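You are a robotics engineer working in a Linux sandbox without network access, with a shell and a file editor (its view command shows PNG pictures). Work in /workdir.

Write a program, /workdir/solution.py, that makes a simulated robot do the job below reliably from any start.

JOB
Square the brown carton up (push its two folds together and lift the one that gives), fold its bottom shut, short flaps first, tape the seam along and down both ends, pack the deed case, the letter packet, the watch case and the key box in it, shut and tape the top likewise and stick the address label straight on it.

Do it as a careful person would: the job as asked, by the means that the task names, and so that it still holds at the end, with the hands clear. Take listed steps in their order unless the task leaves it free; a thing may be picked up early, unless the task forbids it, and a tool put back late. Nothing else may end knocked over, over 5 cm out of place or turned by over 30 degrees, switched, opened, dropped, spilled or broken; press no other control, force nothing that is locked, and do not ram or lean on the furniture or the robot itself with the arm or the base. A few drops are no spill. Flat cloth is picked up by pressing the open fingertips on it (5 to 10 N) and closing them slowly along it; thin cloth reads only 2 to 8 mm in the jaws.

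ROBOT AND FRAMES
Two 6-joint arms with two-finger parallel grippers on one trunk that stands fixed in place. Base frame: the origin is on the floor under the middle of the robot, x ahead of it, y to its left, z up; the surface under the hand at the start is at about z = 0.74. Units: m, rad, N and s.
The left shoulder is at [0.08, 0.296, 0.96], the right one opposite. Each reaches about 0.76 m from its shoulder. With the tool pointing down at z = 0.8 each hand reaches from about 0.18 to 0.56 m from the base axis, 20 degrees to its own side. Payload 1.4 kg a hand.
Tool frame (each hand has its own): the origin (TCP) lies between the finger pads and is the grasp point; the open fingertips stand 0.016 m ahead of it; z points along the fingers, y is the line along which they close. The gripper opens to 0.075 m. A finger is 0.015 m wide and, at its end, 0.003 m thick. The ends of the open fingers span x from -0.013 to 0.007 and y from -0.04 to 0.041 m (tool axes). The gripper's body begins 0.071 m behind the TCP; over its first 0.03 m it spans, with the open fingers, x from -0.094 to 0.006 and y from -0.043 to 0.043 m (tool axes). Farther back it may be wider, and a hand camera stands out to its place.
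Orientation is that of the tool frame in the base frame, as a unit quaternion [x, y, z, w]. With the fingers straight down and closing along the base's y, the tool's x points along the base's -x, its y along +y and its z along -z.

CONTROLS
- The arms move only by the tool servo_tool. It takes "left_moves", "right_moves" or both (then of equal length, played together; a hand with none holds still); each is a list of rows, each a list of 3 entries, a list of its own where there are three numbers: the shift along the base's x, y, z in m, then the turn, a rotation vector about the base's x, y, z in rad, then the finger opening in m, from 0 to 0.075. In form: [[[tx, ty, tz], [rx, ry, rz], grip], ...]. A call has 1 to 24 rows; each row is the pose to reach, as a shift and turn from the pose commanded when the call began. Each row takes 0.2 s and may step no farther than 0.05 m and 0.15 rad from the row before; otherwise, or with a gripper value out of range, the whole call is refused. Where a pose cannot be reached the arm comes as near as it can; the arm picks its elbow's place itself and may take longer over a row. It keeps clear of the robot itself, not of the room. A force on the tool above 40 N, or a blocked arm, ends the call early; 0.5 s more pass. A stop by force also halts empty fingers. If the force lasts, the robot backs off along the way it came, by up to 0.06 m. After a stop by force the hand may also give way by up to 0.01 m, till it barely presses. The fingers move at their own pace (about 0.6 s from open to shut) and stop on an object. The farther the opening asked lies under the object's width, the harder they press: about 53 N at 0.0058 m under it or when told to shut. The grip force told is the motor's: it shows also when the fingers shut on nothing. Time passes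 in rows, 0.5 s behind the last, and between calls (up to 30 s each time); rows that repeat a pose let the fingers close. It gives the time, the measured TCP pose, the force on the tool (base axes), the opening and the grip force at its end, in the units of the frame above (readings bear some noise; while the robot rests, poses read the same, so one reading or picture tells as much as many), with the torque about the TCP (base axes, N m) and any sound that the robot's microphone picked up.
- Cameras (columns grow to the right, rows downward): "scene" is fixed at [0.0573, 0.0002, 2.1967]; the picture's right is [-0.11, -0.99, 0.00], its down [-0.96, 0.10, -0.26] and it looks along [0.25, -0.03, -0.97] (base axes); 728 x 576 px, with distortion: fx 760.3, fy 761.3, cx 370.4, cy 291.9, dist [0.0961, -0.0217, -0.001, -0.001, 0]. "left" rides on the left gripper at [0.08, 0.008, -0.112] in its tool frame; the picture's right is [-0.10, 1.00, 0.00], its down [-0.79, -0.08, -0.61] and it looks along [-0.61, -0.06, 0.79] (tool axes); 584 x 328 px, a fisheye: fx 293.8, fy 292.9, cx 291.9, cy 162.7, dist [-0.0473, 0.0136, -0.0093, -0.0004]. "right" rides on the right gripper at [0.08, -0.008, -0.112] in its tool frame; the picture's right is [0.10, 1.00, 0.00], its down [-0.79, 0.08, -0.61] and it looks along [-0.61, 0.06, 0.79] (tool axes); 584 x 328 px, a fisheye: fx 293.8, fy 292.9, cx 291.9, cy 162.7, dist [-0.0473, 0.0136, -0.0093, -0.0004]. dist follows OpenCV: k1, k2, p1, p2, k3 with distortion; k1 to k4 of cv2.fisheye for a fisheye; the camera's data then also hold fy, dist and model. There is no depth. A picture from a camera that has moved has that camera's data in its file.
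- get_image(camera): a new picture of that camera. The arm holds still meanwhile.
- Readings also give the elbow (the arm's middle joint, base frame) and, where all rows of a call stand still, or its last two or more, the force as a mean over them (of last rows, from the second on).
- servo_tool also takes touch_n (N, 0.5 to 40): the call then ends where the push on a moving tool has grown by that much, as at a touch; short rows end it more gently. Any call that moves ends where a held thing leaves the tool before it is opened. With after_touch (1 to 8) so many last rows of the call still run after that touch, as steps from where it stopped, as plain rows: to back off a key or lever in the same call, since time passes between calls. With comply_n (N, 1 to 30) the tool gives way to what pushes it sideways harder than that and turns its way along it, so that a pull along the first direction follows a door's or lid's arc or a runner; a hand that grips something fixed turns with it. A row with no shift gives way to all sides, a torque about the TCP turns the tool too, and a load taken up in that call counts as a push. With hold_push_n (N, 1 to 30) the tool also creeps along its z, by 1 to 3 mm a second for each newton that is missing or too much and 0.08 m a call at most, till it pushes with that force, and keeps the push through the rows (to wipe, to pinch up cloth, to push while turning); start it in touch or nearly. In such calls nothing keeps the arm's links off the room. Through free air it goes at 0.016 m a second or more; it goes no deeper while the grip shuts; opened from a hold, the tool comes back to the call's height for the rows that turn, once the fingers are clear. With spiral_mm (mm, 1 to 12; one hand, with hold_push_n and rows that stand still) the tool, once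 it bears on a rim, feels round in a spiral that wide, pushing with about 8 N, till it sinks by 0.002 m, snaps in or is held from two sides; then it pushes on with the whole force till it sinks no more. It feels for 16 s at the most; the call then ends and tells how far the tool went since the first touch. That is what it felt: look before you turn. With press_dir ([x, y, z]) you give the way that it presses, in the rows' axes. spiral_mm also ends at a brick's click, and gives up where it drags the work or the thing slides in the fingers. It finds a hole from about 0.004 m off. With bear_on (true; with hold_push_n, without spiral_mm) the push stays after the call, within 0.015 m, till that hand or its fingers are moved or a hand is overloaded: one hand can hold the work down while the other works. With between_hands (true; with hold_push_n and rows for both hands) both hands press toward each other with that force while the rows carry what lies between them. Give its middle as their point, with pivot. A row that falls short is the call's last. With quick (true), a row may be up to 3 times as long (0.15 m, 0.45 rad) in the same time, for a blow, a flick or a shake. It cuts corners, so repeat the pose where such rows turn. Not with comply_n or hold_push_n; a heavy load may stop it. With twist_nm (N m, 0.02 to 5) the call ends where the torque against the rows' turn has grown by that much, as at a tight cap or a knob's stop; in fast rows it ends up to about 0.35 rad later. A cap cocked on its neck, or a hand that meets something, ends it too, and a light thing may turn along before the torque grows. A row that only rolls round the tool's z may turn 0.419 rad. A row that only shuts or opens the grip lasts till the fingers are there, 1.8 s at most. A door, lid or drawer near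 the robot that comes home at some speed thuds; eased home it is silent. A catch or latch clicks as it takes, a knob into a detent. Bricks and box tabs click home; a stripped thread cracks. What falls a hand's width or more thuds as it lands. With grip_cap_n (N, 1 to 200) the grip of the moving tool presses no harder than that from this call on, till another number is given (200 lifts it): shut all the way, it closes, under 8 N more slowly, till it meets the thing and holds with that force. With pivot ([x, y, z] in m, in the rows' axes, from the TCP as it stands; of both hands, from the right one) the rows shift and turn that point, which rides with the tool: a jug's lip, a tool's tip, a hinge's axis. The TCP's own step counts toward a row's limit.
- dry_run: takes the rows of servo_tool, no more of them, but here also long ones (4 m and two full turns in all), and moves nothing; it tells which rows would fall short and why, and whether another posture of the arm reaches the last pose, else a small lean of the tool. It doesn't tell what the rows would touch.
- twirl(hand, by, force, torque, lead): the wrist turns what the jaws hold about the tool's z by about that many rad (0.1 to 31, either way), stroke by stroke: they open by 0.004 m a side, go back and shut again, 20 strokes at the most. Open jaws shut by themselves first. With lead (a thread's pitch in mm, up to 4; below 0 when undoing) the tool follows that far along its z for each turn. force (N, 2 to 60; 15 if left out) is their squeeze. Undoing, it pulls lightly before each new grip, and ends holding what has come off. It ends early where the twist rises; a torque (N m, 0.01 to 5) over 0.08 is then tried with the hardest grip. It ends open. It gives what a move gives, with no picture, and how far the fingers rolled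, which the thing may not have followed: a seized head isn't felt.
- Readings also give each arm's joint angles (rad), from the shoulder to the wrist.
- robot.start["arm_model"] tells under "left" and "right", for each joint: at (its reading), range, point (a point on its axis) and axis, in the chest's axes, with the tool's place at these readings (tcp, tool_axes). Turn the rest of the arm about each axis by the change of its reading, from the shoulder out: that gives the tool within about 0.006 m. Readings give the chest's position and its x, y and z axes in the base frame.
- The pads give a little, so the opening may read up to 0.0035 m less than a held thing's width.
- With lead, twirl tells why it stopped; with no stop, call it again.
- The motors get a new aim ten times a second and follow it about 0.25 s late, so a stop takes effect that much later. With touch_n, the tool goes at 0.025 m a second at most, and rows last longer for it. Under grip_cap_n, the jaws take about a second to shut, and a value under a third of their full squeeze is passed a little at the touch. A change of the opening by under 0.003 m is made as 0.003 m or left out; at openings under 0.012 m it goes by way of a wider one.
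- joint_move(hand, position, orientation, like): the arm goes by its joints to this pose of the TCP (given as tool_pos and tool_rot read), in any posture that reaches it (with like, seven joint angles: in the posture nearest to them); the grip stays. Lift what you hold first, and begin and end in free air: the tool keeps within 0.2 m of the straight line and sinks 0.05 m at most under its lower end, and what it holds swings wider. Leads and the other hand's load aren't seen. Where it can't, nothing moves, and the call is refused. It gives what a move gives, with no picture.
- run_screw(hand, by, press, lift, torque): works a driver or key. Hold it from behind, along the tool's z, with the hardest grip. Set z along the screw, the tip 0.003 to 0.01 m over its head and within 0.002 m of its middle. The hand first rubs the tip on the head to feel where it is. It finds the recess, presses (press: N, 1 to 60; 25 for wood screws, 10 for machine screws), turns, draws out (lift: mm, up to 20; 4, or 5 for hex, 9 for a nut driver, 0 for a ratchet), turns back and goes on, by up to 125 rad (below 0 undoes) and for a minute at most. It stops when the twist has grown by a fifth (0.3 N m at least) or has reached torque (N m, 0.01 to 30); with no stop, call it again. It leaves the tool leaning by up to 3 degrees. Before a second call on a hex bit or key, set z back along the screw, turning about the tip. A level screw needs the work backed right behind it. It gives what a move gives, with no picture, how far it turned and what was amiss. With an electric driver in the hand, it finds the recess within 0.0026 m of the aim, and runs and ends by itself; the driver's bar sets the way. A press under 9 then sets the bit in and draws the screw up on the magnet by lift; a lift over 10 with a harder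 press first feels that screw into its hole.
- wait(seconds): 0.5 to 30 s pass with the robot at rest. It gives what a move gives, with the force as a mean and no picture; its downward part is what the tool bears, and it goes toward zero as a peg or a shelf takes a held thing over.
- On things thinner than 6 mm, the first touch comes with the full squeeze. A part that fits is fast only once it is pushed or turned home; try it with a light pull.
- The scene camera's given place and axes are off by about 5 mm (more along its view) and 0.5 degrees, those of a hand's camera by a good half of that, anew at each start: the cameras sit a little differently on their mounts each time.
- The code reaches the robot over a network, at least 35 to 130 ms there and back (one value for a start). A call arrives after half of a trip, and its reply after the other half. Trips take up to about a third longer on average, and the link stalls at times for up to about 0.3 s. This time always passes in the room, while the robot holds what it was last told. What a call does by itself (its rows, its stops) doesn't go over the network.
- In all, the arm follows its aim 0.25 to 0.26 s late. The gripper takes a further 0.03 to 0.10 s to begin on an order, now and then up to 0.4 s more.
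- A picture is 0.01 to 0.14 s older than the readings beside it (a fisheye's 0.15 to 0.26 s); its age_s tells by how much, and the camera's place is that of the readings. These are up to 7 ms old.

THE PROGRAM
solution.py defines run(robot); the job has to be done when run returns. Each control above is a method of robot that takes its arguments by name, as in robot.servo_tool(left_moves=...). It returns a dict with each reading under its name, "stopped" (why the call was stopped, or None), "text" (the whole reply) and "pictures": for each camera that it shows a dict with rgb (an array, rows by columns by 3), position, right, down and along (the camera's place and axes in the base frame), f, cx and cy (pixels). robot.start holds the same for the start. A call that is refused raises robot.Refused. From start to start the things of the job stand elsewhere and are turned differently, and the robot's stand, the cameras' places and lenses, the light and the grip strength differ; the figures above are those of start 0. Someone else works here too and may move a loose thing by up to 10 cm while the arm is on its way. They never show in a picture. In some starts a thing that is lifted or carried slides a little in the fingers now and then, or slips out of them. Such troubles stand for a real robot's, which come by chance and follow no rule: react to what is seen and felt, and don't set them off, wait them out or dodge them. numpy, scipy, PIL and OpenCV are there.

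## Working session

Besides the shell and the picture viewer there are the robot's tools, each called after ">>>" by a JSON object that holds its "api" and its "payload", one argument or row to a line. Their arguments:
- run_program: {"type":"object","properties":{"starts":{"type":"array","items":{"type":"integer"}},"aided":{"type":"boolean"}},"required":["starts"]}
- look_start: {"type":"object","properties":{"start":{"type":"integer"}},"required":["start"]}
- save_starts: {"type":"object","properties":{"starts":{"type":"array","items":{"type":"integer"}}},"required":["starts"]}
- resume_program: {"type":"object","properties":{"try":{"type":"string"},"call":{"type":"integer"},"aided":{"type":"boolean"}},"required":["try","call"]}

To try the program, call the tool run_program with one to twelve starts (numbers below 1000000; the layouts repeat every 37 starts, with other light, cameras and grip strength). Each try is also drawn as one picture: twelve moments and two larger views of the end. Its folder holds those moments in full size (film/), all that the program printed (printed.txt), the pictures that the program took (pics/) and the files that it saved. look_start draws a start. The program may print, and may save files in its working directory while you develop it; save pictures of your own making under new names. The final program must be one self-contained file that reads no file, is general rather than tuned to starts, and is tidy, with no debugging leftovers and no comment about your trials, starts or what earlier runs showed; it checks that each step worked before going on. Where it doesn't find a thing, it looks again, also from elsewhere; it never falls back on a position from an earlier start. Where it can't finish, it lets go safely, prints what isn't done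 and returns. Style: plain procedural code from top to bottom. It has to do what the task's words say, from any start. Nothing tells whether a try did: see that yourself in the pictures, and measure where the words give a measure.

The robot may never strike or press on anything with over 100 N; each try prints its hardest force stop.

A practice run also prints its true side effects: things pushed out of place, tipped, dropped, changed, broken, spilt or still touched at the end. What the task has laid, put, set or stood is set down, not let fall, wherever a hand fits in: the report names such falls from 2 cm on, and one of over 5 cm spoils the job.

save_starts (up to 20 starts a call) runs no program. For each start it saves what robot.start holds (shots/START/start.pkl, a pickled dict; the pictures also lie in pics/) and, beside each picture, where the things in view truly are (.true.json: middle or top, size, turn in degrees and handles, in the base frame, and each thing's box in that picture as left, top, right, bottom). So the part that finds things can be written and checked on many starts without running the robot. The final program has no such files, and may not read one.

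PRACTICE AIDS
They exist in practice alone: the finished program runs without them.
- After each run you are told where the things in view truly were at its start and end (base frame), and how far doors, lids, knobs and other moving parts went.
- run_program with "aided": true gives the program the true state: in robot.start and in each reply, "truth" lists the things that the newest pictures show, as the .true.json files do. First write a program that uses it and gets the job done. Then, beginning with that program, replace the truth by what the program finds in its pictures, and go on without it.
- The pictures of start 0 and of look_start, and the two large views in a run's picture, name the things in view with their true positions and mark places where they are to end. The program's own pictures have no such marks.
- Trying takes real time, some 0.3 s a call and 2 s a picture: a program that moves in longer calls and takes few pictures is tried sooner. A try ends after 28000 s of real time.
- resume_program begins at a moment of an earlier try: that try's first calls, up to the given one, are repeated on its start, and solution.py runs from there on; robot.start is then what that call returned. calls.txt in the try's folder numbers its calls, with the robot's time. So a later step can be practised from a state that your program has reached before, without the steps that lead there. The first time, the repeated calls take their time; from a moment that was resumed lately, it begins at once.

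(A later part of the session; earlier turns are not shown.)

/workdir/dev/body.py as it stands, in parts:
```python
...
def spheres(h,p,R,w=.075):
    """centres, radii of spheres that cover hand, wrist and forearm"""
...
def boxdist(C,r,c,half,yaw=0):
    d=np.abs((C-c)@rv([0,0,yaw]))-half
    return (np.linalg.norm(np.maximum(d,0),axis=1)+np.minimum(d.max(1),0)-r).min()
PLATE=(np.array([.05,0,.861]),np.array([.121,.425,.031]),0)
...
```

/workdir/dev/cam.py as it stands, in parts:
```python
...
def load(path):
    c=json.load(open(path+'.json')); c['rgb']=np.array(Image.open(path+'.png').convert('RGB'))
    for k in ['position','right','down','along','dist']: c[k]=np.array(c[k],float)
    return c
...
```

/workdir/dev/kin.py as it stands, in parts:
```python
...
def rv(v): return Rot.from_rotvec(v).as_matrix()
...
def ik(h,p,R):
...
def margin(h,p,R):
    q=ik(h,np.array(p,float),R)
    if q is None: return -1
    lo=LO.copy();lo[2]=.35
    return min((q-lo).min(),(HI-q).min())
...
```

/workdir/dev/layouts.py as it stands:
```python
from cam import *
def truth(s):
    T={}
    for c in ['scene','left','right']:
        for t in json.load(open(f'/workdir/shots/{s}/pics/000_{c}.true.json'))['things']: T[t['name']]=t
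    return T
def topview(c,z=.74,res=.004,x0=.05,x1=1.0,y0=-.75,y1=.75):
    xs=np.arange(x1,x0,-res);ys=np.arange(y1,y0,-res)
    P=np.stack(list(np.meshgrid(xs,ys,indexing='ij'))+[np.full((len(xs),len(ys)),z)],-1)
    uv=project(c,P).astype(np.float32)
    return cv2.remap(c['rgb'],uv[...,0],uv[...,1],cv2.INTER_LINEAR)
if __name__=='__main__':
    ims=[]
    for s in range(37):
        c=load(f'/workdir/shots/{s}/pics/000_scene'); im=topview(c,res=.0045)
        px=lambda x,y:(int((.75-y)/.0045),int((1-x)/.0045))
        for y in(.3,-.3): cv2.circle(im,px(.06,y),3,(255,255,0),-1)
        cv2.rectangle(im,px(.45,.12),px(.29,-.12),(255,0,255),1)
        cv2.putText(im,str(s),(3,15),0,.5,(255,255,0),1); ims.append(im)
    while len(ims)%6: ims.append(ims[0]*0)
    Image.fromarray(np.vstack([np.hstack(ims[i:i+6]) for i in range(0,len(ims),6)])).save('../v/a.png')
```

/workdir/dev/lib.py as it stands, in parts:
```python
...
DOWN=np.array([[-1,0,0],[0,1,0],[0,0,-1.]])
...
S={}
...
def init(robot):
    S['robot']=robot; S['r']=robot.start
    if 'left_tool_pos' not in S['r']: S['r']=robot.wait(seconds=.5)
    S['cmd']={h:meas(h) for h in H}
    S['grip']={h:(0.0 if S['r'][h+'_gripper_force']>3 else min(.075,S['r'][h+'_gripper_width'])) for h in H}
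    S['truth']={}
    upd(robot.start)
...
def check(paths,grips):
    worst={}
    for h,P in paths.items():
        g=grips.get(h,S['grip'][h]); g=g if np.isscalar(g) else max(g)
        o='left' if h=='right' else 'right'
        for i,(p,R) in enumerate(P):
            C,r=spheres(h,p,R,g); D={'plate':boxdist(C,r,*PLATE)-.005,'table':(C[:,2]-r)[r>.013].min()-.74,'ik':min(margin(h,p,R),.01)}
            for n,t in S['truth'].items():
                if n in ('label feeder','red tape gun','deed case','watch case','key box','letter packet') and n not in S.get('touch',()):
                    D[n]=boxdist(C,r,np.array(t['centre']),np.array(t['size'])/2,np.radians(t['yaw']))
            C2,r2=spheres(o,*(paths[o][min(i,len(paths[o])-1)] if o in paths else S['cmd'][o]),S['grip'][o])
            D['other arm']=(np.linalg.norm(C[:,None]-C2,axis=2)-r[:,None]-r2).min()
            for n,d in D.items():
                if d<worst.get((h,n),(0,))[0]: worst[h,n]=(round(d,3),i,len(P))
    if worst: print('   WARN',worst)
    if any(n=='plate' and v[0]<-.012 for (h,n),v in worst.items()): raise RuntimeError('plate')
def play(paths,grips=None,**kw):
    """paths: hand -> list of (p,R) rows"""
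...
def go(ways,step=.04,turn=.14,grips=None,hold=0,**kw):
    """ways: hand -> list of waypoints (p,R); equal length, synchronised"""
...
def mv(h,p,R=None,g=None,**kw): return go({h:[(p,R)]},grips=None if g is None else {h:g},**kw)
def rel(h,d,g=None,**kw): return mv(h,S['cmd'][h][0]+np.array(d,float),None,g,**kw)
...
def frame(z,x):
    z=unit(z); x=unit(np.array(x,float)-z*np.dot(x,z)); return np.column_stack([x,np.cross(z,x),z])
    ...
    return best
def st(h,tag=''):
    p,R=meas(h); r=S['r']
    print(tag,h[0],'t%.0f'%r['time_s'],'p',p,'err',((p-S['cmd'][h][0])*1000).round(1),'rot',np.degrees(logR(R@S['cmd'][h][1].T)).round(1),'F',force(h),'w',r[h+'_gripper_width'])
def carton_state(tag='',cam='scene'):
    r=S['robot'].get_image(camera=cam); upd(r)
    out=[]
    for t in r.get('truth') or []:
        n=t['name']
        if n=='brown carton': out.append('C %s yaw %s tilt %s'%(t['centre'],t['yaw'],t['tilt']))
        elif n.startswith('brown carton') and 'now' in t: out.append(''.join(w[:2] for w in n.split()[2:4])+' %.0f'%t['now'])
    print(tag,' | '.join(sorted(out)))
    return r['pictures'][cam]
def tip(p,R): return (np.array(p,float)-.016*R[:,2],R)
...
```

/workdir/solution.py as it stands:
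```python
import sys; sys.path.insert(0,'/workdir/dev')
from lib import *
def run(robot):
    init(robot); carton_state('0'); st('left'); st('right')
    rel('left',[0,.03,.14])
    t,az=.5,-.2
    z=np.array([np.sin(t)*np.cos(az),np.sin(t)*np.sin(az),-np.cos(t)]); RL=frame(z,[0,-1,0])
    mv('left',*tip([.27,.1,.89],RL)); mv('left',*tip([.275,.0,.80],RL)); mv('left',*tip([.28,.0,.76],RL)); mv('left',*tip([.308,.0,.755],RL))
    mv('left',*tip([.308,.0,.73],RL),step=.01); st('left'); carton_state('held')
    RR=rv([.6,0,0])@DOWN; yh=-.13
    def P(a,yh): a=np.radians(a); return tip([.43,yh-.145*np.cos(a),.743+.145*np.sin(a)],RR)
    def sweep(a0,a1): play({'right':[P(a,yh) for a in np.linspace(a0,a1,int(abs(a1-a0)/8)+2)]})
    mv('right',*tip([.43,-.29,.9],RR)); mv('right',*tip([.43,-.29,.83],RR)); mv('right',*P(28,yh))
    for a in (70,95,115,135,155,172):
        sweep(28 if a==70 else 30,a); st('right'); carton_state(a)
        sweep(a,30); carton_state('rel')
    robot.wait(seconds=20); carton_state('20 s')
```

>>> {"api": "resume_program", "payload": {
  "try": "010_start35",
  "call": 23,
  "aided": true
}}

```text
start 35: the program ran to its end; ended at 95 s after 37 calls; force stops 0; side effects: none; picture: runs/012_start35/film.png
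truly, at the start (base frame, m): deed case middle [0.458, -0.566, 0.758], turned 143.0 degrees; brown carton inside top [0.38, -0.01, 0.823], turned -90.0 degrees; letter packet middle [0.309, 0.277, 0.752], turned -116.0 degrees; watch case middle [0.428, 0.403, 0.756], turned -21.0 degrees; key box middle [0.417, 0.224, 0.753], turned -23.0 degrees; address label middle [0.54, 0.23, 0.815], turned -90.0 degrees; brown carton left bottom flap middle [0.338, 0.03, 0.748], turned to 0.0 degrees (shut 90.0, open 0.0); red tape gun middle [0.454, -0.398, 0.769], turned 5.0 degrees; brown carton front bottom flap middle [0.334, -0.01, 0.742], turned to 0.0 degrees (shut 90.0, open 0.0); brown carton left wall middle [0.425, 0.03, 0.748], turned to 2.0 degrees (shut 90.0, open 0.0); brown carton right bottom flap middle [0.338, -0.21, 0.745], turned to -0.0 degrees (shut 90.0, open 0.0); brown carton left top flap middle [0.512, 0.03, 0.748], turned to 0.0 degrees (shut 90.0, open 0.0); label feeder middle [0.566, 0.23, 0.777], turned -90.0 degrees; brown carton back bottom flap middle [0.334, -0.17, 0.751], turned to 0.0 degrees (shut 90.0, open 0.0); brown carton front top flap middle [0.516, -0.01, 0.742], turned to 0.0 degrees (shut 90.0, open 0.0); brown carton back wall middle [0.425, -0.17, 0.751], turned to 178.0 degrees (shut 90.0, open 0.0)
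truly, at the end (base frame, m): brown carton middle [0.424, 0.058, 0.742], turned -91.0 degrees; deed case middle [0.458, -0.566, 0.758], turned 143.0 degrees; brown carton inside top [0.379, 0.058, 0.823], turned -91.0 degrees; letter packet middle [0.309, 0.277, 0.752], turned -116.0 degrees; watch case middle [0.428, 0.403, 0.756], turned -21.0 degrees; key box middle [0.417, 0.224, 0.753], turned -23.0 degrees; address label middle [0.542, 0.233, 0.815], turned -91.0 degrees; brown carton right wall middle [0.42, -0.142, 0.749], turned to 5.2 degrees (shut 90.0, open 0.0); brown carton left bottom flap middle [0.337, 0.099, 0.753], turned to 0.0 degrees (shut 90.0, open 0.0); red tape gun middle [0.454, -0.398, 0.769], turned 5.0 degrees; brown carton right top flap middle [0.508, -0.144, 0.749], turned to -0.0 degrees (shut 90.0, open 0.0); brown carton front bottom flap middle [0.332, 0.059, 0.742], turned to 0.1 degrees (shut 90.0, open 0.0); brown carton back wall middle [0.421, -0.102, 0.76], turned to 174.8 degrees (shut 90.0, open 0.0); brown carton right bottom flap middle [0.333, -0.141, 0.749], turned to -0.0 degrees (shut 90.0, open 0.0); brown carton back top flap middle [0.512, -0.103, 0.76], turned to 0.0 degrees (shut 90.0, open 0.0); brown carton left wall middle [0.424, 0.098, 0.753], turned to 5.2 degrees (shut 90.0, open 0.0)
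truly, parts that move: brown carton left bottom flap turns from 90 (shut) to 0 (open) degrees: 0 at the start, 0 to 0 on the way, 0 at the end; brown carton front bottom flap turns from 90 (shut) to 0 (open) degrees: 0 at the start, 0 to 0.1 on the way, 0.1 at the end; brown carton left wall turns from 90 (shut) to 0 (open) degrees: 2 at the start, 2 to 51 on the way, 5.2 at the end; brown carton right bottom flap turns from 90 (shut) to 0 (open) degrees: -0 at the start, -0 to -0 on the way, -0 at the end; brown carton left top flap turns from 90 (shut) to 0 (open) degrees: 0 at the start, 0 to 0.4 on the way, 0.2 at the end; brown carton back bottom flap turns from 90 (shut) to 0 (open) degrees: 0 at the start, 0 to 0 on the way, 0 at the end; brown carton front top flap turns from 90 (shut) to 0 (open) degrees: 0 at the start, 0 to 0.4 on the way, 0.2 at the end; brown carton back wall turns from 90 (shut) to 0 (open) degrees: 178 at the start, 129 to 178 on the way, 174.8 at the end
shoulder); short by 0.006 m and 0.017 rad)']
 l t31 p [0.2805 0.1    0.8944] err [0. 0. 0.] rot [0. 0. 0.] F [-1.3 -0.3  0.1] w 0.0
held C [0.425, -0.009, 0.742] yaw -90.0 tilt 0 | babo 0 | bato 0 | bawa 146 | frbo 0 | lebo 0 | lewa 34 | ribo 0 | riwa 34
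 r t36 p [ 0.4296 -0.1875  0.8918] err [-0.4  1.1 -0.7] rot [ 0.2 -0.5  0.1] F [ 2.  -1.  -0.4] w 0.0
70 C [0.425, 0.045, 0.742] yaw -90.0 tilt 0 | babo 0 | bato 0 | bawa 132 | frbo 0 | lebo 0 | lewa 48 | ribo -0 | rito -0 | riwa 48
rel C [0.425, 0.045, 0.742] yaw -90.0 tilt 0 | bato 0 | bawa 145 | frbo 0 | lebo 0 | lewa 35 | ribo -0 | rito -0 | riwa 35
 r t41 p [ 0.4278 -0.1237  0.9022] err [-2.2  2.7  1.5] rot [ 0.6 -0.4  0.1] F [-0.5 -0.4 -0.1] w 0.0
95 C [0.425, 0.045, 0.742] yaw -90.0 tilt 0 | babo 0 | bato 0 | bawa 145 | frbo 0 | frto 0 | lebo 0 | lewa 35 | ribo -0 | riwa 35
rel C [0.425, 0.045, 0.742] yaw -90.0 tilt 0 | bato 0 | bawa 145 | frbo 0 | lebo 0 | lewa 35 | ribo -0 | rito -0 | riwa 35
 r t46 p [ 0.4281 -0.0754  0.8889] err [-1.9  2.4  1.3] rot [ 0.6 -0.5 -0. ] F [ 1.2 -0.2  0.4] w 0.0
115 C [0.425, 0.045, 0.742] yaw -90.0 tilt 0 | babo 0 | bato 0 | bawa 145 | frbo 0 | frto 0 | lebo 0 | lewa 35 | ribo -0 | riwa 35
rel C [0.425, 0.045, 0.742] yaw -90.0 tilt 0 | bato 0 | bawa 145 | frbo 0 | lebo 0 | lewa 35 | ribo -0 | rito -0 | riwa 35
 r t53 p [ 0.4291 -0.0351  0.8605] err [-0.9  1.4  1.8] rot [ 0.5 -0.4  0. ] F [-2.  -0.8  0.5] w 0.0
135 C [0.425, 0.046, 0.742] yaw -90.0 tilt 0 | babo 0 | bato 0 | bawa 145 | frbo 0 | frto 0 | lebo 0 | lewa 35 | ribo -0 | riwa 35
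rel C [0.425, 0.046, 0.742] yaw -90.0 tilt 0 | bato 0 | bawa 145 | frbo 0 | lebo 0 | lewa 35 | ribo -0 | rito -0 | riwa 35
 r t61 p [ 0.4285 -0.0084  0.8198] err [-1.5 -0.8  2.3] rot [ 0.4 -0.4  0. ] F [-0.4  0.3  0.5] w 0.0
155 C [0.424, 0.056, 0.742] yaw -91.0 tilt 0 | babo 0 | bato 0 | bawa 162 | frbo 0 | frto 0 | lebo 0 | leto 0 | lewa 18 | riwa 18
rel C [0.424, 0.056, 0.742] yaw -91.0 tilt 0 | babo 0 | bato 0 | bawa 162 | frbo 0 | lebo 0 | lewa 18 | ribo -0 | riwa 18
 r t70 p [0.4269 0.0053 0.7786] err [-3.1  0.7  2.2] rot [ 0.4 -0.3  0. ] F [-1.1 -1.   0.6] w 0.0
172 C [0.424, 0.058, 0.742] yaw -91.0 tilt 0 | babo 0 | bato 0 | bawa 177 | frbo 0 | frto 0 | lebo 0 | leto 0 | lewa 3 | riwa 3
rel C [0.424, 0.058, 0.742] yaw -91.0 tilt 0 | babo 0 | bato 0 | bawa 175 | frbo 0 | lebo 0 | lewa 5 | ribo -0 | riwa 5
20 s C [0.424, 0.058, 0.742] yaw -91.0 tilt 0 | babo 0 | bato 0 | bawa 175 | frbo 0 | lebo 0 | lewa 5 | ribo -0 | riwa 5
```

```bash
cd /workdir; head -14 runs/012_start35/printed.txt | cut -c1-330
```

```text
0 C [0.426, -0.009, 0.742] yaw -90.0 tilt 0 | babo 0 | bato 0 | bawa 145 | frbo 0 | lebo 0 | leto 0 | lewa 35 | ribo -0 | riwa 35
 l t23 p [0.3952 0.1171 0.7525] err [0. 0. 0.] rot [0. 0. 0.] F [-0.6  0.8  0.2] w 0.0
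 r t23 p [ 0.406  -0.2329  0.9112] err [0. 0. 0.] rot [0. 0. 0.] F [ 1.5 -0.7  0.5] w 0.0
   WARN {('left', 'ik'): (np.float64(-0.26), 10, 11)}
   NOTE ['left hand out of reach, approached as far as the arm can: row 11 (row 11: joint 6 at its end (1 is at the shoulder); short by 0.016 m and 0.157 rad)']
   WARN {('left', 'ik'): (np.float64(-0.491), 3, 4)}
   NOTE ['left hand out of reach, approached as far as the arm can: row 1 (row 1: joint 6 at its end (1 is at the shoulder); short by 0.033 m and 0.035 rad)']
   WARN {('left', 'ik'): (np.float64(-0.475), 4, 5), ('left', 'plate'): (np.float64(-0.004), 4, 5)}
   NOTE ['left hand out of reach, approached as far as the arm can: row 1 (row 1: joint 6 at its end (1 is at the shoulder); short by 0.03 m and 0.035 rad)']
   WARN {('left', 'ik'): (np.float64(-0.391), 4, 5)}
   NOTE ['left hand out of reach, approached as far as the arm can: row 1 (row 1: joint 6 at its end (1 is at the shoulder); short by 0.03 m and 0.035 rad)']
   WARN {('left', 'ik'): (np.float64(-0.391), 18, 19)}
   NOTE ['left hand out of reach, approached as far as the arm can: row 1 (row 1: joint 6 at its end (1 is at the shoulder); short by 0.006 m and 0.017 rad)']
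 l t31 p [0.2805 0.1    0.8944] err [0. 0. 0.] rot [0. 0. 0.] F [-1.3 -0.3  0.1] w 0.0
```

```bash
cd /workdir/dev; cat > fake.py <<'E'
"""kinematic stand-in: python fake.py START [lx,ly,lz rx,ry,rz]"""
import sys,pickle,importlib.util
sys.path.insert(0,'/workdir/dev')
from kin import *
from layouts import truth
class Fake:
    class Refused(Exception): pass
    fake=True
    def __init__(s,n,start=None):
        s.start=start or pickle.load(open(f'/workdir/shots/{n}/start.pkl','rb')); s.T=list(truth(n).values()); s.start['truth']=s.T
        s.r=dict(s.start); s.cmd={h:(np.array(s.r[h+'_tool_pos']),Rot.from_quat(s.r[h+'_tool_rot']).as_matrix()) for h in('left','right')}
    def out(s):
        r=dict(s.r); r['stopped']=None; r['text']='time_s'
        for h,(p,R) in s.cmd.items():
            r[h+'_tool_pos']=p; r[h+'_tool_rot']=Rot.from_matrix(R).as_quat(); q=ik(h,p,R)
            if q is not None: r[h+'_joint angles']=np.insert(q,2,0)
            r[h+'_mean force']=[0,0,0]
        return r
    def servo_tool(s,left_moves=None,right_moves=None,**kw):
        for h,m in (('left',left_moves),('right',right_moves)):
            if m:
                a=np.array([[0,0,0]]+[r[0] for r in m]); assert np.linalg.norm(np.diff(a,axis=0),axis=1).max()<=(.15 if kw.get('quick') else .05)
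                s.cmd[h]=(s.cmd[h][0]+m[-1][0],rv(m[-1][1])@s.cmd[h][1]); s.r[h+'_gripper_width']=m[-1][2]
        s.r['time_s']+=.2*len(left_moves or right_moves)+.6
        return s.out()
    def wait(s,seconds): s.r['time_s']+=seconds; return s.out()
    def get_image(s,camera): return {'pictures':s.start['pictures'],'truth':s.T}
if __name__=='__main__':
    f=Fake(int(sys.argv[1]))
    D=np.array([[-1,0,0],[0,1,0],[0,0,-1.]])
    for h,a in zip(('left','right'),sys.argv[2:]):
        f.cmd[h]=(np.array(eval(a),float),D)
    f.start.update(f.out())
    sp=importlib.util.spec_from_file_location('s','/workdir/solution.py'); m=importlib.util.module_from_spec(sp); sp.loader.exec_module(m); m.run(f)
    print('time',f.r['time_s'])
E
python - <<'E'
s=open('lib.py').read()
s=s.replace("worst[h,n]=(round(d,3),i,len(P))","worst[h,n]=(round(float(d),3),i,len(P))")
s=s.replace("if any(n=='plate' and v[0]<-.012 for (h,n),v in worst.items()): raise RuntimeError('plate')","if not hasattr(S['robot'],'fake') and any(n=='plate' and v[0]<-.012 or n=='ik' and v[0]<-.1 for (h,n),v in worst.items()): raise RuntimeError('plate or ik')")
s=s.replace("def st(h,tag=''):\n","def st(h,tag=''):\n    if hasattr(S['robot'],'fake'): return\n")
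s=s.replace("    print(tag,' | '.join(sorted(out)))","    if hasattr(S['robot'],'fake'): print(tag)\n    else: print(tag,' | '.join(sorted(o for o in out if not o.endswith((' 0',' -0')))))")
open('lib.py','w').write(s)
E
cd ..; sed -i 's/RL=frame(z,\[0,-1,0\])/RL=frame(z,[0,1,0])/' solution.py; python dev/fake.py 35 .395,.117,.7525 .406,-.233,.911
```

```text
0
   WARN {('left', 'plate'): (-0.001, 1, 4)}
   WARN {('left', 'plate'): (-0.004, 1, 2)}
   WARN {('left', 'table'): (-0.008, 2, 3)}
held
70
rel
95
rel
115
rel
135
rel
155
rel
172
rel
20 s
time 71.4
```

```bash
cd /workdir; sed -i 's/t,az=.5,-.2/t,az=.45,-.1/; s/\[.28,.0,.76\]/[.285,.0,.765]/' solution.py; python dev/fake.py 35 .395,.117,.7525 .406,-.233,.911 | grep WARN
```

```text
   WARN {('left', 'table'): (-0.007, 2, 3)}
```

>>> {"api": "resume_program", "payload": {
  "try": "010_start35",
  "call": 23,
  "aided": true
}}

```text
start 35: the program ran to its end; ended at 96 s after 37 calls; force stops 0; side effects: cp carton front bottom is still touched; cp carton left bottom is still touched; picture: runs/013_start35/film.png
truly, at the start (base frame, m): deed case middle [0.458, -0.566, 0.758], turned 143.0 degrees; brown carton inside top [0.38, -0.01, 0.823], turned -90.0 degrees; letter packet middle [0.309, 0.277, 0.752], turned -116.0 degrees; watch case middle [0.428, 0.403, 0.756], turned -21.0 degrees; key box middle [0.417, 0.224, 0.753], turned -23.0 degrees; address label middle [0.54, 0.23, 0.815], turned -90.0 degrees; brown carton left bottom flap middle [0.338, 0.03, 0.748], turned to 0.0 degrees (shut 90.0, open 0.0); red tape gun middle [0.454, -0.398, 0.769], turned 5.0 degrees; brown carton front bottom flap middle [0.334, -0.01, 0.742], turned to 0.0 degrees (shut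 90.0, open 0.0); brown carton left wall middle [0.425, 0.03, 0.748], turned to 2.0 degrees (shut 90.0, open 0.0); brown carton right bottom flap middle [0.338, -0.21, 0.745], turned to -0.0 degrees (shut 90.0, open 0.0); brown carton left top flap middle [0.512, 0.03, 0.748], turned to 0.0 degrees (shut 90.0, open 0.0); label feeder middle [0.566, 0.23, 0.777], turned -90.0 degrees; brown carton back bottom flap middle [0.334, -0.17, 0.751], turned to 0.0 degrees (shut 90.0, open 0.0); brown carton front top flap middle [0.516, -0.01, 0.742], turned to 0.0 degrees (shut 90.0, open 0.0); brown carton back wall middle [0.425, -0.17, 0.751], turned to 178.0 degrees (shut 90.0, open 0.0)
truly, at the end (base frame, m): brown carton middle [0.456, 0.022, 0.742], turned -84.0 degrees; deed case middle [0.458, -0.566, 0.758], turned 143.0 degrees; brown carton inside top [0.411, 0.017, 0.824], turned -84.0 degrees; letter packet middle [0.309, 0.277, 0.752], turned -116.0 degrees; watch case middle [0.428, 0.403, 0.756], turned -21.0 degrees; key box middle [0.417, 0.224, 0.753], turned -23.0 degrees; address label middle [0.542, 0.233, 0.815], turned -91.0 degrees; brown carton front bottom flap middle [0.365, 0.013, 0.742], turned to -0.1 degrees (shut 90.0, open 0.0); brown carton left bottom flap middle [0.364, 0.053, 0.756], turned to -3.4 degrees (shut 90.0, open 0.0); brown carton right bottom flap middle [0.389, -0.186, 0.749], turned to -0.2 degrees (shut 90.0, open 0.0); brown carton right wall middle [0.476, -0.177, 0.749], turned to 5.3 degrees (shut 90.0, open 0.0); brown carton left wall middle [0.451, 0.062, 0.753], turned to 5.3 degrees (shut 90.0, open 0.0); brown carton back bottom flap middle [0.381, -0.146, 0.76], turned to 0.7 degrees (shut 90.0, open 0.0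); brown carton back wall middle [0.472, -0.136, 0.761], turned to 174.7 degrees (shut 90.0, open 0.0); red tape gun middle [0.454, -0.398, 0.769], turned 5.0 degrees; brown carton back top flap middle [0.563, -0.127, 0.76], turned to 0.1 degrees (shut 90.0, open 0.0)
truly, parts that move: brown carton left bottom flap turns from 90 (shut) to 0 (open) degrees: 0 at the start, -5.1 to 0.4 on the way, -3.4 at the end; brown carton front bottom flap turns from 90 (shut) to 0 (open) degrees: 0 at the start, -0.1 to 0.1 on the way, -0.1 at the end; brown carton left wall turns from 90 (shut) to 0 (open) degrees: 2 at the start, 2 to 35 on the way, 5.3 at the end; brown carton right bottom flap turns from 90 (shut) to 0 (open) degrees: -0 at the start, -0.9 to -0 on the way, -0.2 at the end; brown carton left top flap turns from 90 (shut) to 0 (open) degrees: 0 at the start, 0 to 0.1 on the way, 0.1 at the end; brown carton back bottom flap turns from 90 (shut) to 0 (open) degrees: 0 at the start, 0 to 1.2 on the way, 0.7 at the end; brown carton front top flap turns from 90 (shut) to 0 (open) degrees: 0 at the start, 0 to 0.7 on the way, 0.4 at the end; brown carton back wall turns from 90 (shut) to 0 (open) degrees: 178 at the start, 145 to 178 on the way, 174.7 at the end
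0
held
70
rel
95
rel
115
rel
135
rel
155
rel
172
rel
20 s
```

```bash
cd /workdir; sed -i "s/hasattr(S\['robot'\],'fake')/(type(S['robot']).__name__=='Fake')/g" dev/lib.py; python dev/sheet.py last scene 3 1 150,150,620,480 0:3
```

```text
/workdir/runs/013_start35 3 (1410, 330)
```

View /workdir/v/a.png

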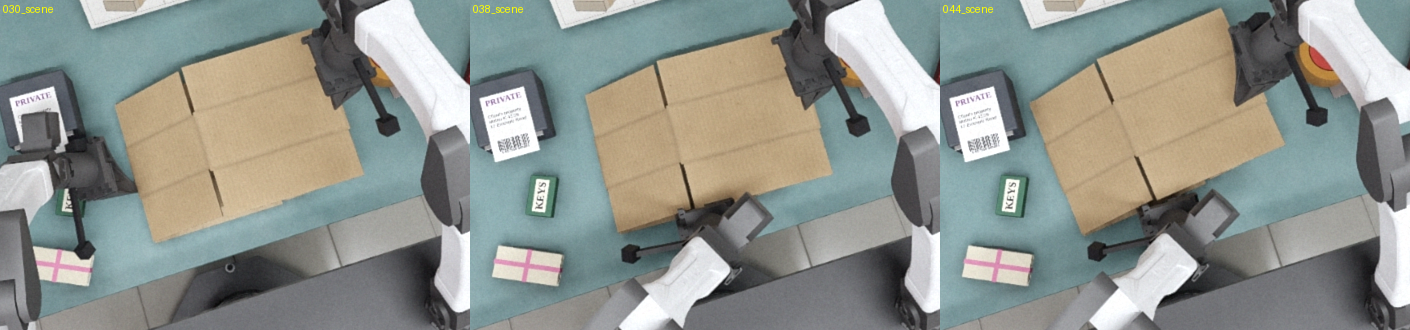

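```bash
cd /workdir; cat > solution.py <<'E'
import sys; sys.path.insert(0,'/workdir/dev')
from lib import *
def run(robot):
    init(robot); carton_state('0')
    yh=-.129; w=.03
    def P(a,press=0):
        a=np.radians(a); b=max(a,np.pi/2)/2
        R=rv([np.pi/2-b,0,0])@DOWN
        C=np.array([.40,yh-.163*np.cos(a),.743+.163*np.sin(a)])
        return tip(C+R[:,2]*(w/2/np.tan(b))-Z*press,R)
    def sweep(a0,a1,press=0): play({'right':[P(a,press) for a in np.linspace(a0,a1,int(abs(a1-a0)/6)+2)]})
    p,R=P(35); mv('right',p-.05*R[:,2]+[0,0,.01],R,g=w); mv('right',p,R,step=.02)
    sweep(35,98); st('right'); carton_state(98)
    mv('right',*P(100,.01)); st('right'); carton_state('pressed')
    rel('left',[0,.05,0]); rel('left',[-.05,.15,.17]); carton_state('left away')
    go({'right':[(S['cmd']['right'][0]+[0,-.08,0],None)]},step=.015); yh-=.08; carton_state('shifted')
    for a in (125,150,172):
        sweep(100,a,.008); st('right'); carton_state(a)
        if a<170: sweep(a,100,.008); st('right')
    sweep(172,100,.004); st('right'); carton_state('back'); rel('right',[0,-.05,.06]); carton_state('rel')
    robot.wait(seconds=20); carton_state('20 s')
E
python dev/fake.py 35 .395,.117,.7525 .406,-.233,.911 | grep WARN
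```

```text
   WARN {('left', 'key box'): (-0.015, 1, 2)}
   WARN {('left', 'key box'): (-0.002, 0, 6)}
```

>>> {"api": "resume_program", "payload": {
  "try": "010_start35",
  "call": 23,
  "aided": true
}}

```text
start 35: the program ran to its end; ended at 73 s after 26 calls; force stops 1, the hardest at 47 N; side effects: none; picture: runs/014_start35/film.png
truly, at the start (base frame, m): deed case middle [0.458, -0.566, 0.758], turned 143.0 degrees; brown carton inside top [0.38, -0.01, 0.823], turned -90.0 degrees; letter packet middle [0.309, 0.277, 0.752], turned -116.0 degrees; watch case middle [0.428, 0.403, 0.756], turned -21.0 degrees; key box middle [0.417, 0.224, 0.753], turned -23.0 degrees; address label middle [0.54, 0.23, 0.815], turned -90.0 degrees; brown carton left bottom flap middle [0.338, 0.03, 0.748], turned to 0.0 degrees (shut 90.0, open 0.0); red tape gun middle [0.454, -0.398, 0.769], turned 5.0 degrees; brown carton front bottom flap middle [0.334, -0.01, 0.742], turned to 0.0 degrees (shut 90.0, open 0.0); brown carton left wall middle [0.425, 0.03, 0.748], turned to 2.0 degrees (shut 90.0, open 0.0); brown carton right bottom flap middle [0.338, -0.21, 0.745], turned to -0.0 degrees (shut 90.0, open 0.0); brown carton left top flap middle [0.512, 0.03, 0.748], turned to 0.0 degrees (shut 90.0, open 0.0); label feeder middle [0.566, 0.23, 0.777], turned -90.0 degrees; brown carton back bottom flap middle [0.334, -0.17, 0.751], turned to 0.0 degrees (shut 90.0, open 0.0); brown carton front top flap middle [0.516, -0.01, 0.742], turned to 0.0 degrees (shut 90.0, open 0.0); brown carton back wall middle [0.425, -0.17, 0.751], turned to 178.0 degrees (shut 90.0, open 0.0)
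truly, at the end (base frame, m): brown carton middle [0.429, 0.122, 0.742], turned -100.0 degrees; deed case middle [0.458, -0.566, 0.758], turned 143.0 degrees; brown carton inside top [0.385, 0.13, 0.823], turned -100.0 degrees; letter packet middle [0.31, 0.344, 0.752], turned -108.0 degrees; watch case middle [0.428, 0.403, 0.756], turned -21.0 degrees; key box middle [0.426, 0.277, 0.753], turned -13.0 degrees; address label middle [0.579, 0.296, 0.816], turned -124.0 degrees; brown carton left bottom flap middle [0.349, 0.177, 0.755], turned to 0.0 degrees (shut 90.0, open 0.0); brown carton left wall middle [0.436, 0.162, 0.755], turned to 7.1 degrees (shut 90.0, open 0.0); brown carton front bottom flap middle [0.339, 0.138, 0.742], turned to 0.4 degrees (shut 90.0, open 0.0); brown carton right wall middle [0.395, -0.075, 0.752], turned to 7.1 degrees (shut 90.0, open 0.0); brown carton right top flap middle [0.481, -0.089, 0.752], turned to -0.0 degrees (shut 90.0, open 0.0); red tape gun middle [0.454, -0.398, 0.769], turned 5.0 degrees; brown carton back wall middle [0.402, -0.034, 0.765], turned to 172.9 degrees (shut 90.0, open 0.0); brown carton back top flap middle [0.492, -0.05, 0.765], turned to 0.0 degrees (shut 90.0, open 0.0); brown carton right bottom flap middle [0.309, -0.06, 0.752], turned to -0.0 degrees (shut 90.0, open 0.0)
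truly, parts that move: brown carton left bottom flap turns from 90 (shut) to 0 (open) degrees: 0 at the start, 0 to 0 on the way, 0 at the end; brown carton front bottom flap turns from 90 (shut) to 0 (open) degrees: 0 at the start, 0 to 0.5 on the way, 0.4 at the end; brown carton left wall turns from 90 (shut) to 0 (open) degrees: 2 at the start, 2 to 103.3 on the way, 7.1 at the end; brown carton right bottom flap turns from 90 (shut) to 0 (open) degrees: -0 at the start, -0 to -0 on the way, -0 at the end; brown carton left top flap turns from 90 (shut) to 0 (open) degrees: 0 at the start, 0 to 1.8 on the way, 1.8 at the end; brown carton back bottom flap turns from 90 (shut) to 0 (open) degrees: 0 at the start, 0 to 0 on the way, 0 at the end; brown carton front top flap turns from 90 (shut) to 0 (open) degrees: 0 at the start, 0 to 0.4 on the way, 0 at the end; brown carton back wall turns from 90 (shut) to 0 (open) degrees: 178 at the start, 73.8 to 178 on the way, 172.9 at the end
0 bawa 145 | lewa 35 | riwa 35
 r t29 p [ 0.3983 -0.1032  0.9112] err [-1.7  5.1  4.6] rot [ 1.8 -0.3  0. ] F [-0.1 -1.9  2.9] w 0.0302
98 bawa 80 | lewa 100 | riwa 100
 r t30 p [ 0.3978 -0.0949  0.9076] err [-2.2  8.  11.5] rot [ 3.2  0.2 -0.2] F [-0.3 -1.4  7. ] w 0.031
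pressed bawa 77 | lewa 103 | riwa 103
   WARN {('left', 'key box'): (-0.006, 1, 2)}
left away bawa 77 | riwa 103
shifted bawa 105 | lewa 75 | riwa 75
 r t37 p [ 0.3986 -0.0891  0.9044] err [-1.4 30.2 28.6] rot [11.2  1.1 -0.3] F [-0.3  3.1 15.3] w 0.031
125 bawa 74 | riwa 106
 r t39 p [ 0.3982 -0.1784  0.902 ] err [-1.8  4.5  3.9] rot [ 1.3 -0.1 -0.1] F [-0.5 -1.2  3. ] w 0.0299
   STOP stopped in row 8 (right hand): the force on the tool passed its limit at 47 N (the readings are from after the stop); the commanded pose is now the me
 r t41 p [ 0.3703 -0.1153  0.8916] err [0. 0. 0.] rot [0. 0. 0.] F [-2.  -1.3  2.9] w 0.0299
150 bawa 123 | leto 2 | lewa 57 | riwa 57
 r t44 p [ 0.4094 -0.1809  0.8934] err [ 9.4  2.  -4.7] rot [-0.1 -2.2 -0.6] F [-1.7  0.6  0.4] w 0.0299
 r t47 p [ 0.4077 -0.0489  0.7696] err [ 7.7 -0.3 -3. ] rot [ 0.1 -2.2  1.3] F [-0.1 -0.7  1.8] w 0.0299
172 C [0.429, 0.122, 0.743] yaw -100.0 tilt 1 | bawa 178 | lewa 2 | riwa 2
 r t51 p [ 0.4103 -0.1816  0.8975] err [10.3  1.3 -4.6] rot [ 0.1 -2.4 -0.8] F [-1.  -0.5  0.3] w 0.0299
back bawa 173 | lewa 7 | riwa 7
rel bawa 173 | lewa 7 | riwa 7
20 s bawa 173 | lewa 7 | riwa 7
```

```bash
cd /workdir; cat > solution.py <<'E'
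import sys; sys.path.insert(0,'/workdir/dev')
from lib import *
def run(robot):
    init(robot); carton_state('0')
    yh=-.129; w=.03
    def P(a,press=0,x=.42):
        a=np.radians(a); b=np.pi/4
        R=rv([np.pi/2-b,0,0])@DOWN
        C=np.array([x,yh-.163*np.cos(a),.743+.163*np.sin(a)])
        return tip(C+R[:,2]*(w/2/np.tan(b))-Z*press,R)
    def Q(a):
        a=np.radians(a); return tip([.42,yh-.003-.145*np.cos(a),.743+.145*np.sin(a)],rv([.6,0,0])@DOWN)
    def sweep(f,a0,a1,*k): play({'right':[f(a,*k) for a in np.linspace(a0,a1,int(abs(a1-a0)/5)+2)]})
    mv('right',*tip([.42,-.29,.9],Q(0)[1])); mv('right',*tip([.42,-.29,.83],Q(0)[1])); mv('right',*Q(28))
    a0=28
    for a in (60,80,90,100,106,100,90,80,70,60,50,40,28):
        sweep(Q,a0,a); a0=a; st('right'); carton_state(a)
    sweep(Q,28,103); robot.wait(seconds=30); sweep(Q,103,70); carton_state(70); sweep(Q,70,28); carton_state('after hold')
    mv('right',*tip([.42,-.29,.83],Q(0)[1])); mv('right',*tip([.42,-.3,.92],Q(0)[1]))
    p,R=P(38); mv('right',p-.05*R[:,2]+[0,0,.02],R,g=w); mv('right',p,R,step=.02)
    sweep(P,38,86); mv('right',*P(86,.01)); st('right'); carton_state('pressed')
    rel('left',[0,.02,0]); rel('left',[-.06,.06,.2]); carton_state('left away')
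    t=.55; RL=frame([np.sin(t),0,-np.cos(t)],[0,1,0])
    def F(a): a=np.radians(a); return tip([.374-.06*np.cos(a)-.004*np.sin(a),.03,.905-.06*np.sin(a)+.004*np.cos(a)],RL)
    mv('left',*tip([.314,.05,.95],RL)); mv('left',*F(-15))
    for a in (45,70,90,110):
        sw=[F(b) for b in np.linspace(0,a,int(a/10)+1)]
        play({'left':sw}); st('left'); carton_state('flap %d'%a); play({'left':sw[::-1]}); carton_state('rel')
E
python dev/fake.py 35 .395,.117,.7525 .406,-.233,.911 | grep WARN
```

```text
(no output)
```

>>> {"api": "resume_program", "payload": {
  "try": "010_start35",
  "call": 23,
  "aided": true
}}

```text
start 35: the program ran to its end; ended at 120 s after 64 calls; force stops 0; side effects: cp carton right is still touched; cp carton back is still touched; picture: runs/015_start35/film.png
truly, at the start (base frame, m): deed case middle [0.458, -0.566, 0.758], turned 143.0 degrees; brown carton inside top [0.38, -0.01, 0.823], turned -90.0 degrees; letter packet middle [0.309, 0.277, 0.752], turned -116.0 degrees; watch case middle [0.428, 0.403, 0.756], turned -21.0 degrees; key box middle [0.417, 0.224, 0.753], turned -23.0 degrees; address label middle [0.54, 0.23, 0.815], turned -90.0 degrees; brown carton left bottom flap middle [0.338, 0.03, 0.748], turned to 0.0 degrees (shut 90.0, open 0.0); red tape gun middle [0.454, -0.398, 0.769], turned 5.0 degrees; brown carton front bottom flap middle [0.334, -0.01, 0.742], turned to 0.0 degrees (shut 90.0, open 0.0); brown carton left wall middle [0.425, 0.03, 0.748], turned to 2.0 degrees (shut 90.0, open 0.0); brown carton right bottom flap middle [0.338, -0.21, 0.745], turned to -0.0 degrees (shut 90.0, open 0.0); brown carton left top flap middle [0.512, 0.03, 0.748], turned to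 0.0 degrees (shut 90.0, open 0.0); label feeder middle [0.566, 0.23, 0.777], turned -90.0 degrees; brown carton back bottom flap middle [0.334, -0.17, 0.751], turned to 0.0 degrees (shut 90.0, open 0.0); brown carton front top flap middle [0.516, -0.01, 0.742], turned to 0.0 degrees (shut 90.0, open 0.0); brown carton back wall middle [0.425, -0.17, 0.751], turned to 178.0 degrees (shut 90.0, open 0.0)
truly, at the end (base frame, m): brown carton middle [0.476, -0.024, 0.742], turned -114.0 degrees; deed case middle [0.458, -0.566, 0.758], turned 143.0 degrees; brown carton inside top [0.435, -0.006, 0.824], turned -114.0 degrees; letter packet middle [0.309, 0.277, 0.752], turned -116.0 degrees; watch case middle [0.428, 0.403, 0.756], turned -21.0 degrees; key box middle [0.417, 0.224, 0.753], turned -23.0 degrees; address label middle [0.542, 0.233, 0.815], turned -91.0 degrees; brown carton right wall middle [0.431, -0.127, 0.823], turned to 96.7 degrees (shut 90.0, open 0.0); brown carton back bottom flap middle [0.405, 0.028, 0.884], turned to 29.9 degrees (shut 90.0, open 0.0); brown carton right bottom flap middle [0.351, -0.092, 0.823], turned to -0.0 degrees (shut 90.0, open 0.0); brown carton right top flap middle [0.512, -0.162, 0.823], turned to -0.0 degrees (shut 90.0, open 0.0); brown carton back wall middle [0.484, -0.006, 0.904], turned to 83.3 degrees (shut 90.0, open 0.0); brown carton back top flap middle [0.567, -0.043, 0.905], turned to 0.0 degrees (shut 90.0, open 0.0); brown carton front bottom flap middle [0.393, 0.012, 0.742], turned to 0.1 degrees (shut 90.0, open 0.0); brown carton left bottom flap middle [0.449, 0.132, 0.823], turned to -1.5 degrees (shut 90.0, open 0.0); brown carton front top flap middle [0.56, -0.06, 0.742], turned to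 0.4 degrees (shut 90.0, open 0.0)
truly, parts that move: brown carton left bottom flap turns from 90 (shut) to 0 (open) degrees: 0 at the start, -4.4 to 0 on the way, -1.5 at the end; brown carton front bottom flap turns from 90 (shut) to 0 (open) degrees: 0 at the start, 0 to 0.1 on the way, 0.1 at the end; brown carton left wall turns from 90 (shut) to 0 (open) degrees: 2 at the start, 2 to 104.6 on the way, 96.6 at the end; brown carton right bottom flap turns from 90 (shut) to 0 (open) degrees: -0 at the start, -0 to -0 on the way, -0 at the end; brown carton left top flap turns from 90 (shut) to 0 (open) degrees: 0 at the start, 0 to 0 on the way, 0 at the end; brown carton back bottom flap turns from 90 (shut) to 0 (open) degrees: 0 at the start, 0 to 58.7 on the way, 29.9 at the end; brown carton front top flap turns from 90 (shut) to 0 (open) degrees: 0 at the start, 0 to 0.4 on the way, 0.4 at the end; brown carton back wall turns from 90 (shut) to 0 (open) degrees: 178 at the start, 75.4 to 178 on the way, 83.3 at the end
wa 99
 r t34 p [ 0.417  -0.1041  0.8954] err [-3.  -3.  -0.2] rot [-0.8  0.  -0.1] F [-1.3 -2.6  0.4] w 0.0
106 C [0.425, -0.011, 0.743] yaw -91.0 tilt 1 | bawa 75 | lewa 105 | riwa 105
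 r t36 p [ 0.4192 -0.1149  0.8978] err [-0.8  1.  -1.2] rot [-0.4 -0.2 -0.3] F [ 1.6 -1.2 -0.2] w 0.0
100 C [0.426, -0.012, 0.743] yaw -91.0 tilt 1 | bawa 79 | lewa 101 | riwa 101
 r t37 p [ 0.4195 -0.1412  0.899 ] err [-0.5 -0.2 -2.2] rot [-0.4 -0.3 -0.2] F [-0.5 -0.9  0.1] w 0.0
90 C [0.426, -0.012, 0.743] yaw -91.0 tilt 1 | bawa 90 | lewa 90 | riwa 90
 r t39 p [ 0.4191 -0.1664  0.8977] err [-0.9 -0.2 -1.3] rot [-0.4 -0.3 -0.2] F [-0.9  0.5 -1.4] w 0.0
80 C [0.426, -0.011, 0.743] yaw -91.0 tilt 1 | bawa 100 | lewa 80 | riwa 80
 r t40 p [ 0.4187 -0.1905  0.8927] err [-1.3  0.1  0.2] rot [-0.4 -0.5 -0.3] F [-0.5 -0.1  0.9] w 0.0
70 bawa 109 | lewa 71 | riwa 71
 r t42 p [ 0.418  -0.2133  0.8821] err [-2.   0.2  0.3] rot [-0.4 -0.5 -0.2] F [ 0.9  0.3 -0.6] w 0.0
60 bawa 117 | lewa 63 | riwa 63
 r t43 p [ 0.4176 -0.233   0.8674] err [-2.4  1.2  0.1] rot [-0.4 -0.2 -0.1] F [-0.1  0.5  0.8] w 0.0
50 bawa 126 | lewa 54 | riwa 54
 r t45 p [ 0.4188 -0.2516  0.85  ] err [-1.2  0.5  0.6] rot [-0.4 -0.2 -0.1] F [-0.4  0.8  0.2] w 0.0
40 bawa 134 | lewa 46 | riwa 46
 r t46 p [ 0.4187 -0.2689  0.8253] err [-1.3  0.2  1. ] rot [-0.3 -0.2 -0.2] F [ 0.8 -0.8  1.1] w 0.0
28 bawa 137 | lewa 43 | riwa 43
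70 bawa 108 | lewa 72 | riwa 72
after hold bawa 132 | lewa 48 | riwa 48
 r t94 p [ 0.4177 -0.1365  0.905 ] err [-2.3  4.6  8.7] rot [ 2.1 -0.1 -0. ] F [ 0.6 -0.9  3.8] w 0.0302
pressed C [0.424, -0.006, 0.744] yaw -89.0 tilt 1 | bawa 85 | lewa 95 | riwa 95
left away bawa 86 | lewa 94 | riwa 94
 l t102 p [0.3206 0.0277 0.8868] err [ 0.2 -2.3  7.8] rot [ 0.4 -0.2  0.5] F [-3.7  0.   7.5] w 0.0
flap 45 babo 44 | bawa 86 | lebo -1 | lewa 94 | riwa 94
rel babo 20 | bawa 86 | lebo -1 | lewa 94 | riwa 94
 l t106 p [0.3407 0.032  0.8696] err [-0.7  2.   6. ] rot [1.2 0.4 0.7] F [-2.6  1.1  4.8] w 0.0
flap 70 babo 58 | bawa 86 | lebo -2 | lewa 94 | riwa 94
rel babo 28 | bawa 86 | lebo -2 | lewa 94 | riwa 94
 l t111 p [0.3592 0.0337 0.8642] err [-2.4  3.7  5.6] rot [1.7 1.1 0.9] F [-3.2  2.3  3.9] w 0.0
flap 90 babo 59 | bawa 84 | lebo -4 | lewa 96 | riwa 96
rel babo 30 | bawa 84 | lebo -2 | lewa 96 | riwa 96
 l t117 p [0.3735 0.0394 0.8593] err [-8.9  9.4 -1.6] rot [2.9 3.2 1.1] F [-3.4  4.9 -1.5] w 0.0
flap 110 babo 42 | bawa 83 | lebo -3 | lewa 97 | riwa 97
rel babo 30 | bawa 83 | lebo -2 | riwa 97
```

```bash
cd /workdir; head -34 runs/015_start35/printed.txt | cut -c1-150 | sed 's/bawa [0-9]* |//; s/p \[[^]]*\]//'
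```

```text
0  lewa 35 | riwa 35
 r t28  err [-0.4  0.7 -1.4] rot [ 0.1 -0.5 -0. ] F [-0.2 -0.7 -0.6] w 0.0
60  lewa 61 | riwa 61
 r t30  err [-2.  -0.5 -1.1] rot [-0.1 -0.2 -0.1] F [ 1.3 -0.7 -1.2] w 0.0
80 C [0.425, -0.011, 0.743] yaw -91.0 tilt 1 |  lewa 80 | riwa 80
 r t32  err [-1.9 -0.2 -0.7] rot [-0.1 -0.1 -0.1] F [ 0.  -1.1  0.6] w 0.0
90 C [0.425, -0.011, 0.743] yaw -91.0 tilt 1 |  lewa 90 | riwa 90
 r t33  err [-1.6 -1.4  0.9] rot [-0.1 -0.3 -0.1] F [-0.5 -1.3  0.8] w 0.0
100 C [0.425, -0.011, 0.743] yaw -91.0 tilt 1 |  lewa 99 | riwa 99
 r t34  err [-3.  -3.  -0.2] rot [-0.8  0.  -0.1] F [-1.3 -2.6  0.4] w 0.0
106 C [0.425, -0.011, 0.743] yaw -91.0 tilt 1 |  lewa 105 | riwa 105
 r t36  err [-0.8  1.  -1.2] rot [-0.4 -0.2 -0.3] F [ 1.6 -1.2 -0.2] w 0.0
100 C [0.426, -0.012, 0.743] yaw -91.0 tilt 1 |  lewa 101 | riwa 101
 r t37  err [-0.5 -0.2 -2.2] rot [-0.4 -0.3 -0.2] F [-0.5 -0.9  0.1] w 0.0
90 C [0.426, -0.012, 0.743] yaw -91.0 tilt 1 |  lewa 90 | riwa 90
 r t39  err [-0.9 -0.2 -1.3] rot [-0.4 -0.3 -0.2] F [-0.9  0.5 -1.4] w 0.0
80 C [0.426, -0.011, 0.743] yaw -91.0 tilt 1 |  lewa 80 | riwa 80
 r t40  err [-1.3  0.1  0.2] rot [-0.4 -0.5 -0.3] F [-0.5 -0.1  0.9] w 0.0
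70  lewa 71 | riwa 71
 r t42  err [-2.   0.2  0.3] rot [-0.4 -0.5 -0.2] F [ 0.9  0.3 -0.6] w 0.0
60  lewa 63 | riwa 63
 r t43  err [-2.4  1.2  0.1] rot [-0.4 -0.2 -0.1] F [-0.1  0.5  0.8] w 0.0
50  lewa 54 | riwa 54
 r t45  err [-1.2  0.5  0.6] rot [-0.4 -0.2 -0.1] F [-0.4  0.8  0.2] w 0.0
40  lewa 46 | riwa 46
 r t46  err [-1.3  0.2  1. ] rot [-0.3 -0.2 -0.2] F [ 0.8 -0.8  1.1] w 0.0
28  lewa 43 | riwa 43
70  lewa 72 | riwa 72
after hold  lewa 48 | riwa 48
 r t94  err [-2.3  4.6  8.7] rot [ 2.1 -0.1 -0. ] F [ 0.6 -0.9  3.8] w 0.0302
pressed C [0.424, -0.006, 0.744] yaw -89.0 tilt 1 |  lewa 95 | riwa 95
left away  lewa 94 | riwa 94
 l t102  err [ 0.2 -2.3  7.8] rot [ 0.4 -0.2  0.5] F [-3.7  0.   7.5] w 0.0
flap 45 babo 44 |  lebo -1 | lewa 94 | riwa 94
```

```bash
cd /workdir/dev; cat > gunik.py <<'E'
from lib import *
def gunR(d,al):
    gz=np.cross(Z,d); return rv(gz*al)@np.column_stack([-Z,-d,gz])
def tool(roller,G,beta,flip=False,gx=-.06):
    T=rv([0,-beta,0])@(rv([0,0,np.pi]) if flip else np.eye(3))@DOWN
    return roller+G@[gx-.142,.032,-.005],G@T
if __name__=='__main__':
  for flip in (False,True):
   for beta in (0,.4,.75):
    out=[]
    for psi in range(60,271,15):
        d=np.array([np.cos(np.radians(psi)),np.sin(np.radians(psi)),0]); best=(-9,)
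        for cx in (.36,.40,.44,.48):
          for cy in (-.15,-.08,0,.07):
            m=9
            for zt in (.843,.92):
                c=np.array([cx,cy,zt])
                for s,dz,al in ((-.135,-.05,0),(-.135,.02,0),(0,.012,.5),(.135,.012,1.),(.135,-.06,1.1),(.15,-.06,.5)):
                    p,R=tool(c+d*s+Z*dz,gunR(d,al),beta,flip); m=min(m,margin('right',p,R))
                    m=min(m,boxdist(*spheres('right',p,R,.02),*PLATE)*10)
            if m>best[0]: best=(round(m,2),cx,cy)
        if best[0]>-.1: out.append('%d:%s'%(psi,tuple(map(float,best))))
    print(flip,beta,' '.join(out))
E
python gunik.py
```

```text
False 0 
False 0.4 
False 0.75 
True 0 75:(0.03, 0.4, -0.15) 90:(0.4, 0.48, -0.15) 105:(0.06, 0.48, -0.08)
True 0.4 105:(0.29, 0.48, -0.15) 120:(0.23, 0.48, -0.15)
True 0.75 120:(-0.02, 0.44, -0.15) 135:(-0.06, 0.4, -0.15)
```

```bash
cd /workdir/dev; cat > /tmp/a.py <<'E'
import sys; sys.path.insert(0,'/workdir/dev')
from gunik import *
for flip,beta,psi,cx,cy in ((0,0,180,.4,.05),(0,0,150,.4,0),(0,.75,180,.4,0),(0,.75,200,.36,0),(1,0,90,.46,-.1)):
    d=np.array([np.cos(np.radians(psi)),np.sin(np.radians(psi)),0]); print(flip,beta,psi)
    c=np.array([cx,cy,.843])
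    for s,dz,al in ((-.135,-.05,0),(0,.012,.5),(.135,.012,1.),(.135,-.06,1.1)):
        p,R=tool(c+d*s+Z*dz,gunR(d,al),beta,flip); q=ik('right',p,R); print('  ',p.round(2),None if q is None else q.round(2),round(boxdist(*spheres('right',p,R,.02),*PLATE),3))
E
python /tmp/a.py
```

```text
0 0 180
   [0.57 0.05 0.99] [ 0.36  1.08  1.29 -0.8   0.36  3.14] 0.18
   [0.33 0.06 1.05] [ 0.57  0.37  2.33 -1.14  0.57  2.64] 0.122
   [0.11 0.06 0.99] [ 1.13  0.26  2.93 -1.62  1.13  2.14] 0.015
   [0.1  0.06 0.9 ] [ 1.18  0.95  2.86 -2.24  1.18  2.04] -0.054
0 0 150
   [ 0.55 -0.08  0.99] [ 0.19  0.72  2.06 -1.21  0.71  3.14] 0.177
   [0.34 0.04 1.05] [ 0.7   0.2   2.6  -1.22  1.22  2.64] 0.082
   [0.15 0.15 0.99] [ 1.42  0.4   2.61 -1.44  1.95  2.14] 0.015
   [0.14 0.15 0.9 ] [ 1.46  0.84  2.53 -1.8   1.98  2.04] -0.054
0 0.75 180
   [0.57 0.   0.99] None 0.364
   [0.33 0.01 1.05] [ 0.58 -0.17  2.19  0.27  1.13  2.14] 0.178
   [0.11 0.01 0.99] [ 1.67 -0.67  2.87 -0.13  2.27  2.35] 0.056
   [0.1  0.01 0.9 ] [ 1.78  0.1   3.1  -1.15  2.41  2.3 ] -0.032
0 0.75 200
   [0.52 0.06 0.99] None 0.337
   [ 0.29 -0.02  1.05] [ 0.47 -0.12  2.1   0.56  0.81  1.71] 0.175
   [ 0.09 -0.09  0.99] [ 1.2  -1.67  2.95  0.67  1.52  1.99] 0.051
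   [ 0.08 -0.1   0.9 ] [ 1.58 -2.75  3.17  1.48  1.9   2.04] -0.067
1 0 90
   [ 0.46 -0.27  0.99] [ 0.14 -0.1   2.73 -1.06  1.71  0.  ] 0.112
   [ 0.46 -0.03  1.05] [ 0.88  0.25  2.1  -0.78  2.45 -0.5 ] 0.162
   [0.46 0.19 0.99] [ 1.14  1.12  0.93 -0.48  2.71 -1.  ] 0.112
   [0.46 0.2  0.9 ] [ 1.15  1.38  0.78 -0.59  2.73 -1.1 ] 0.049
```

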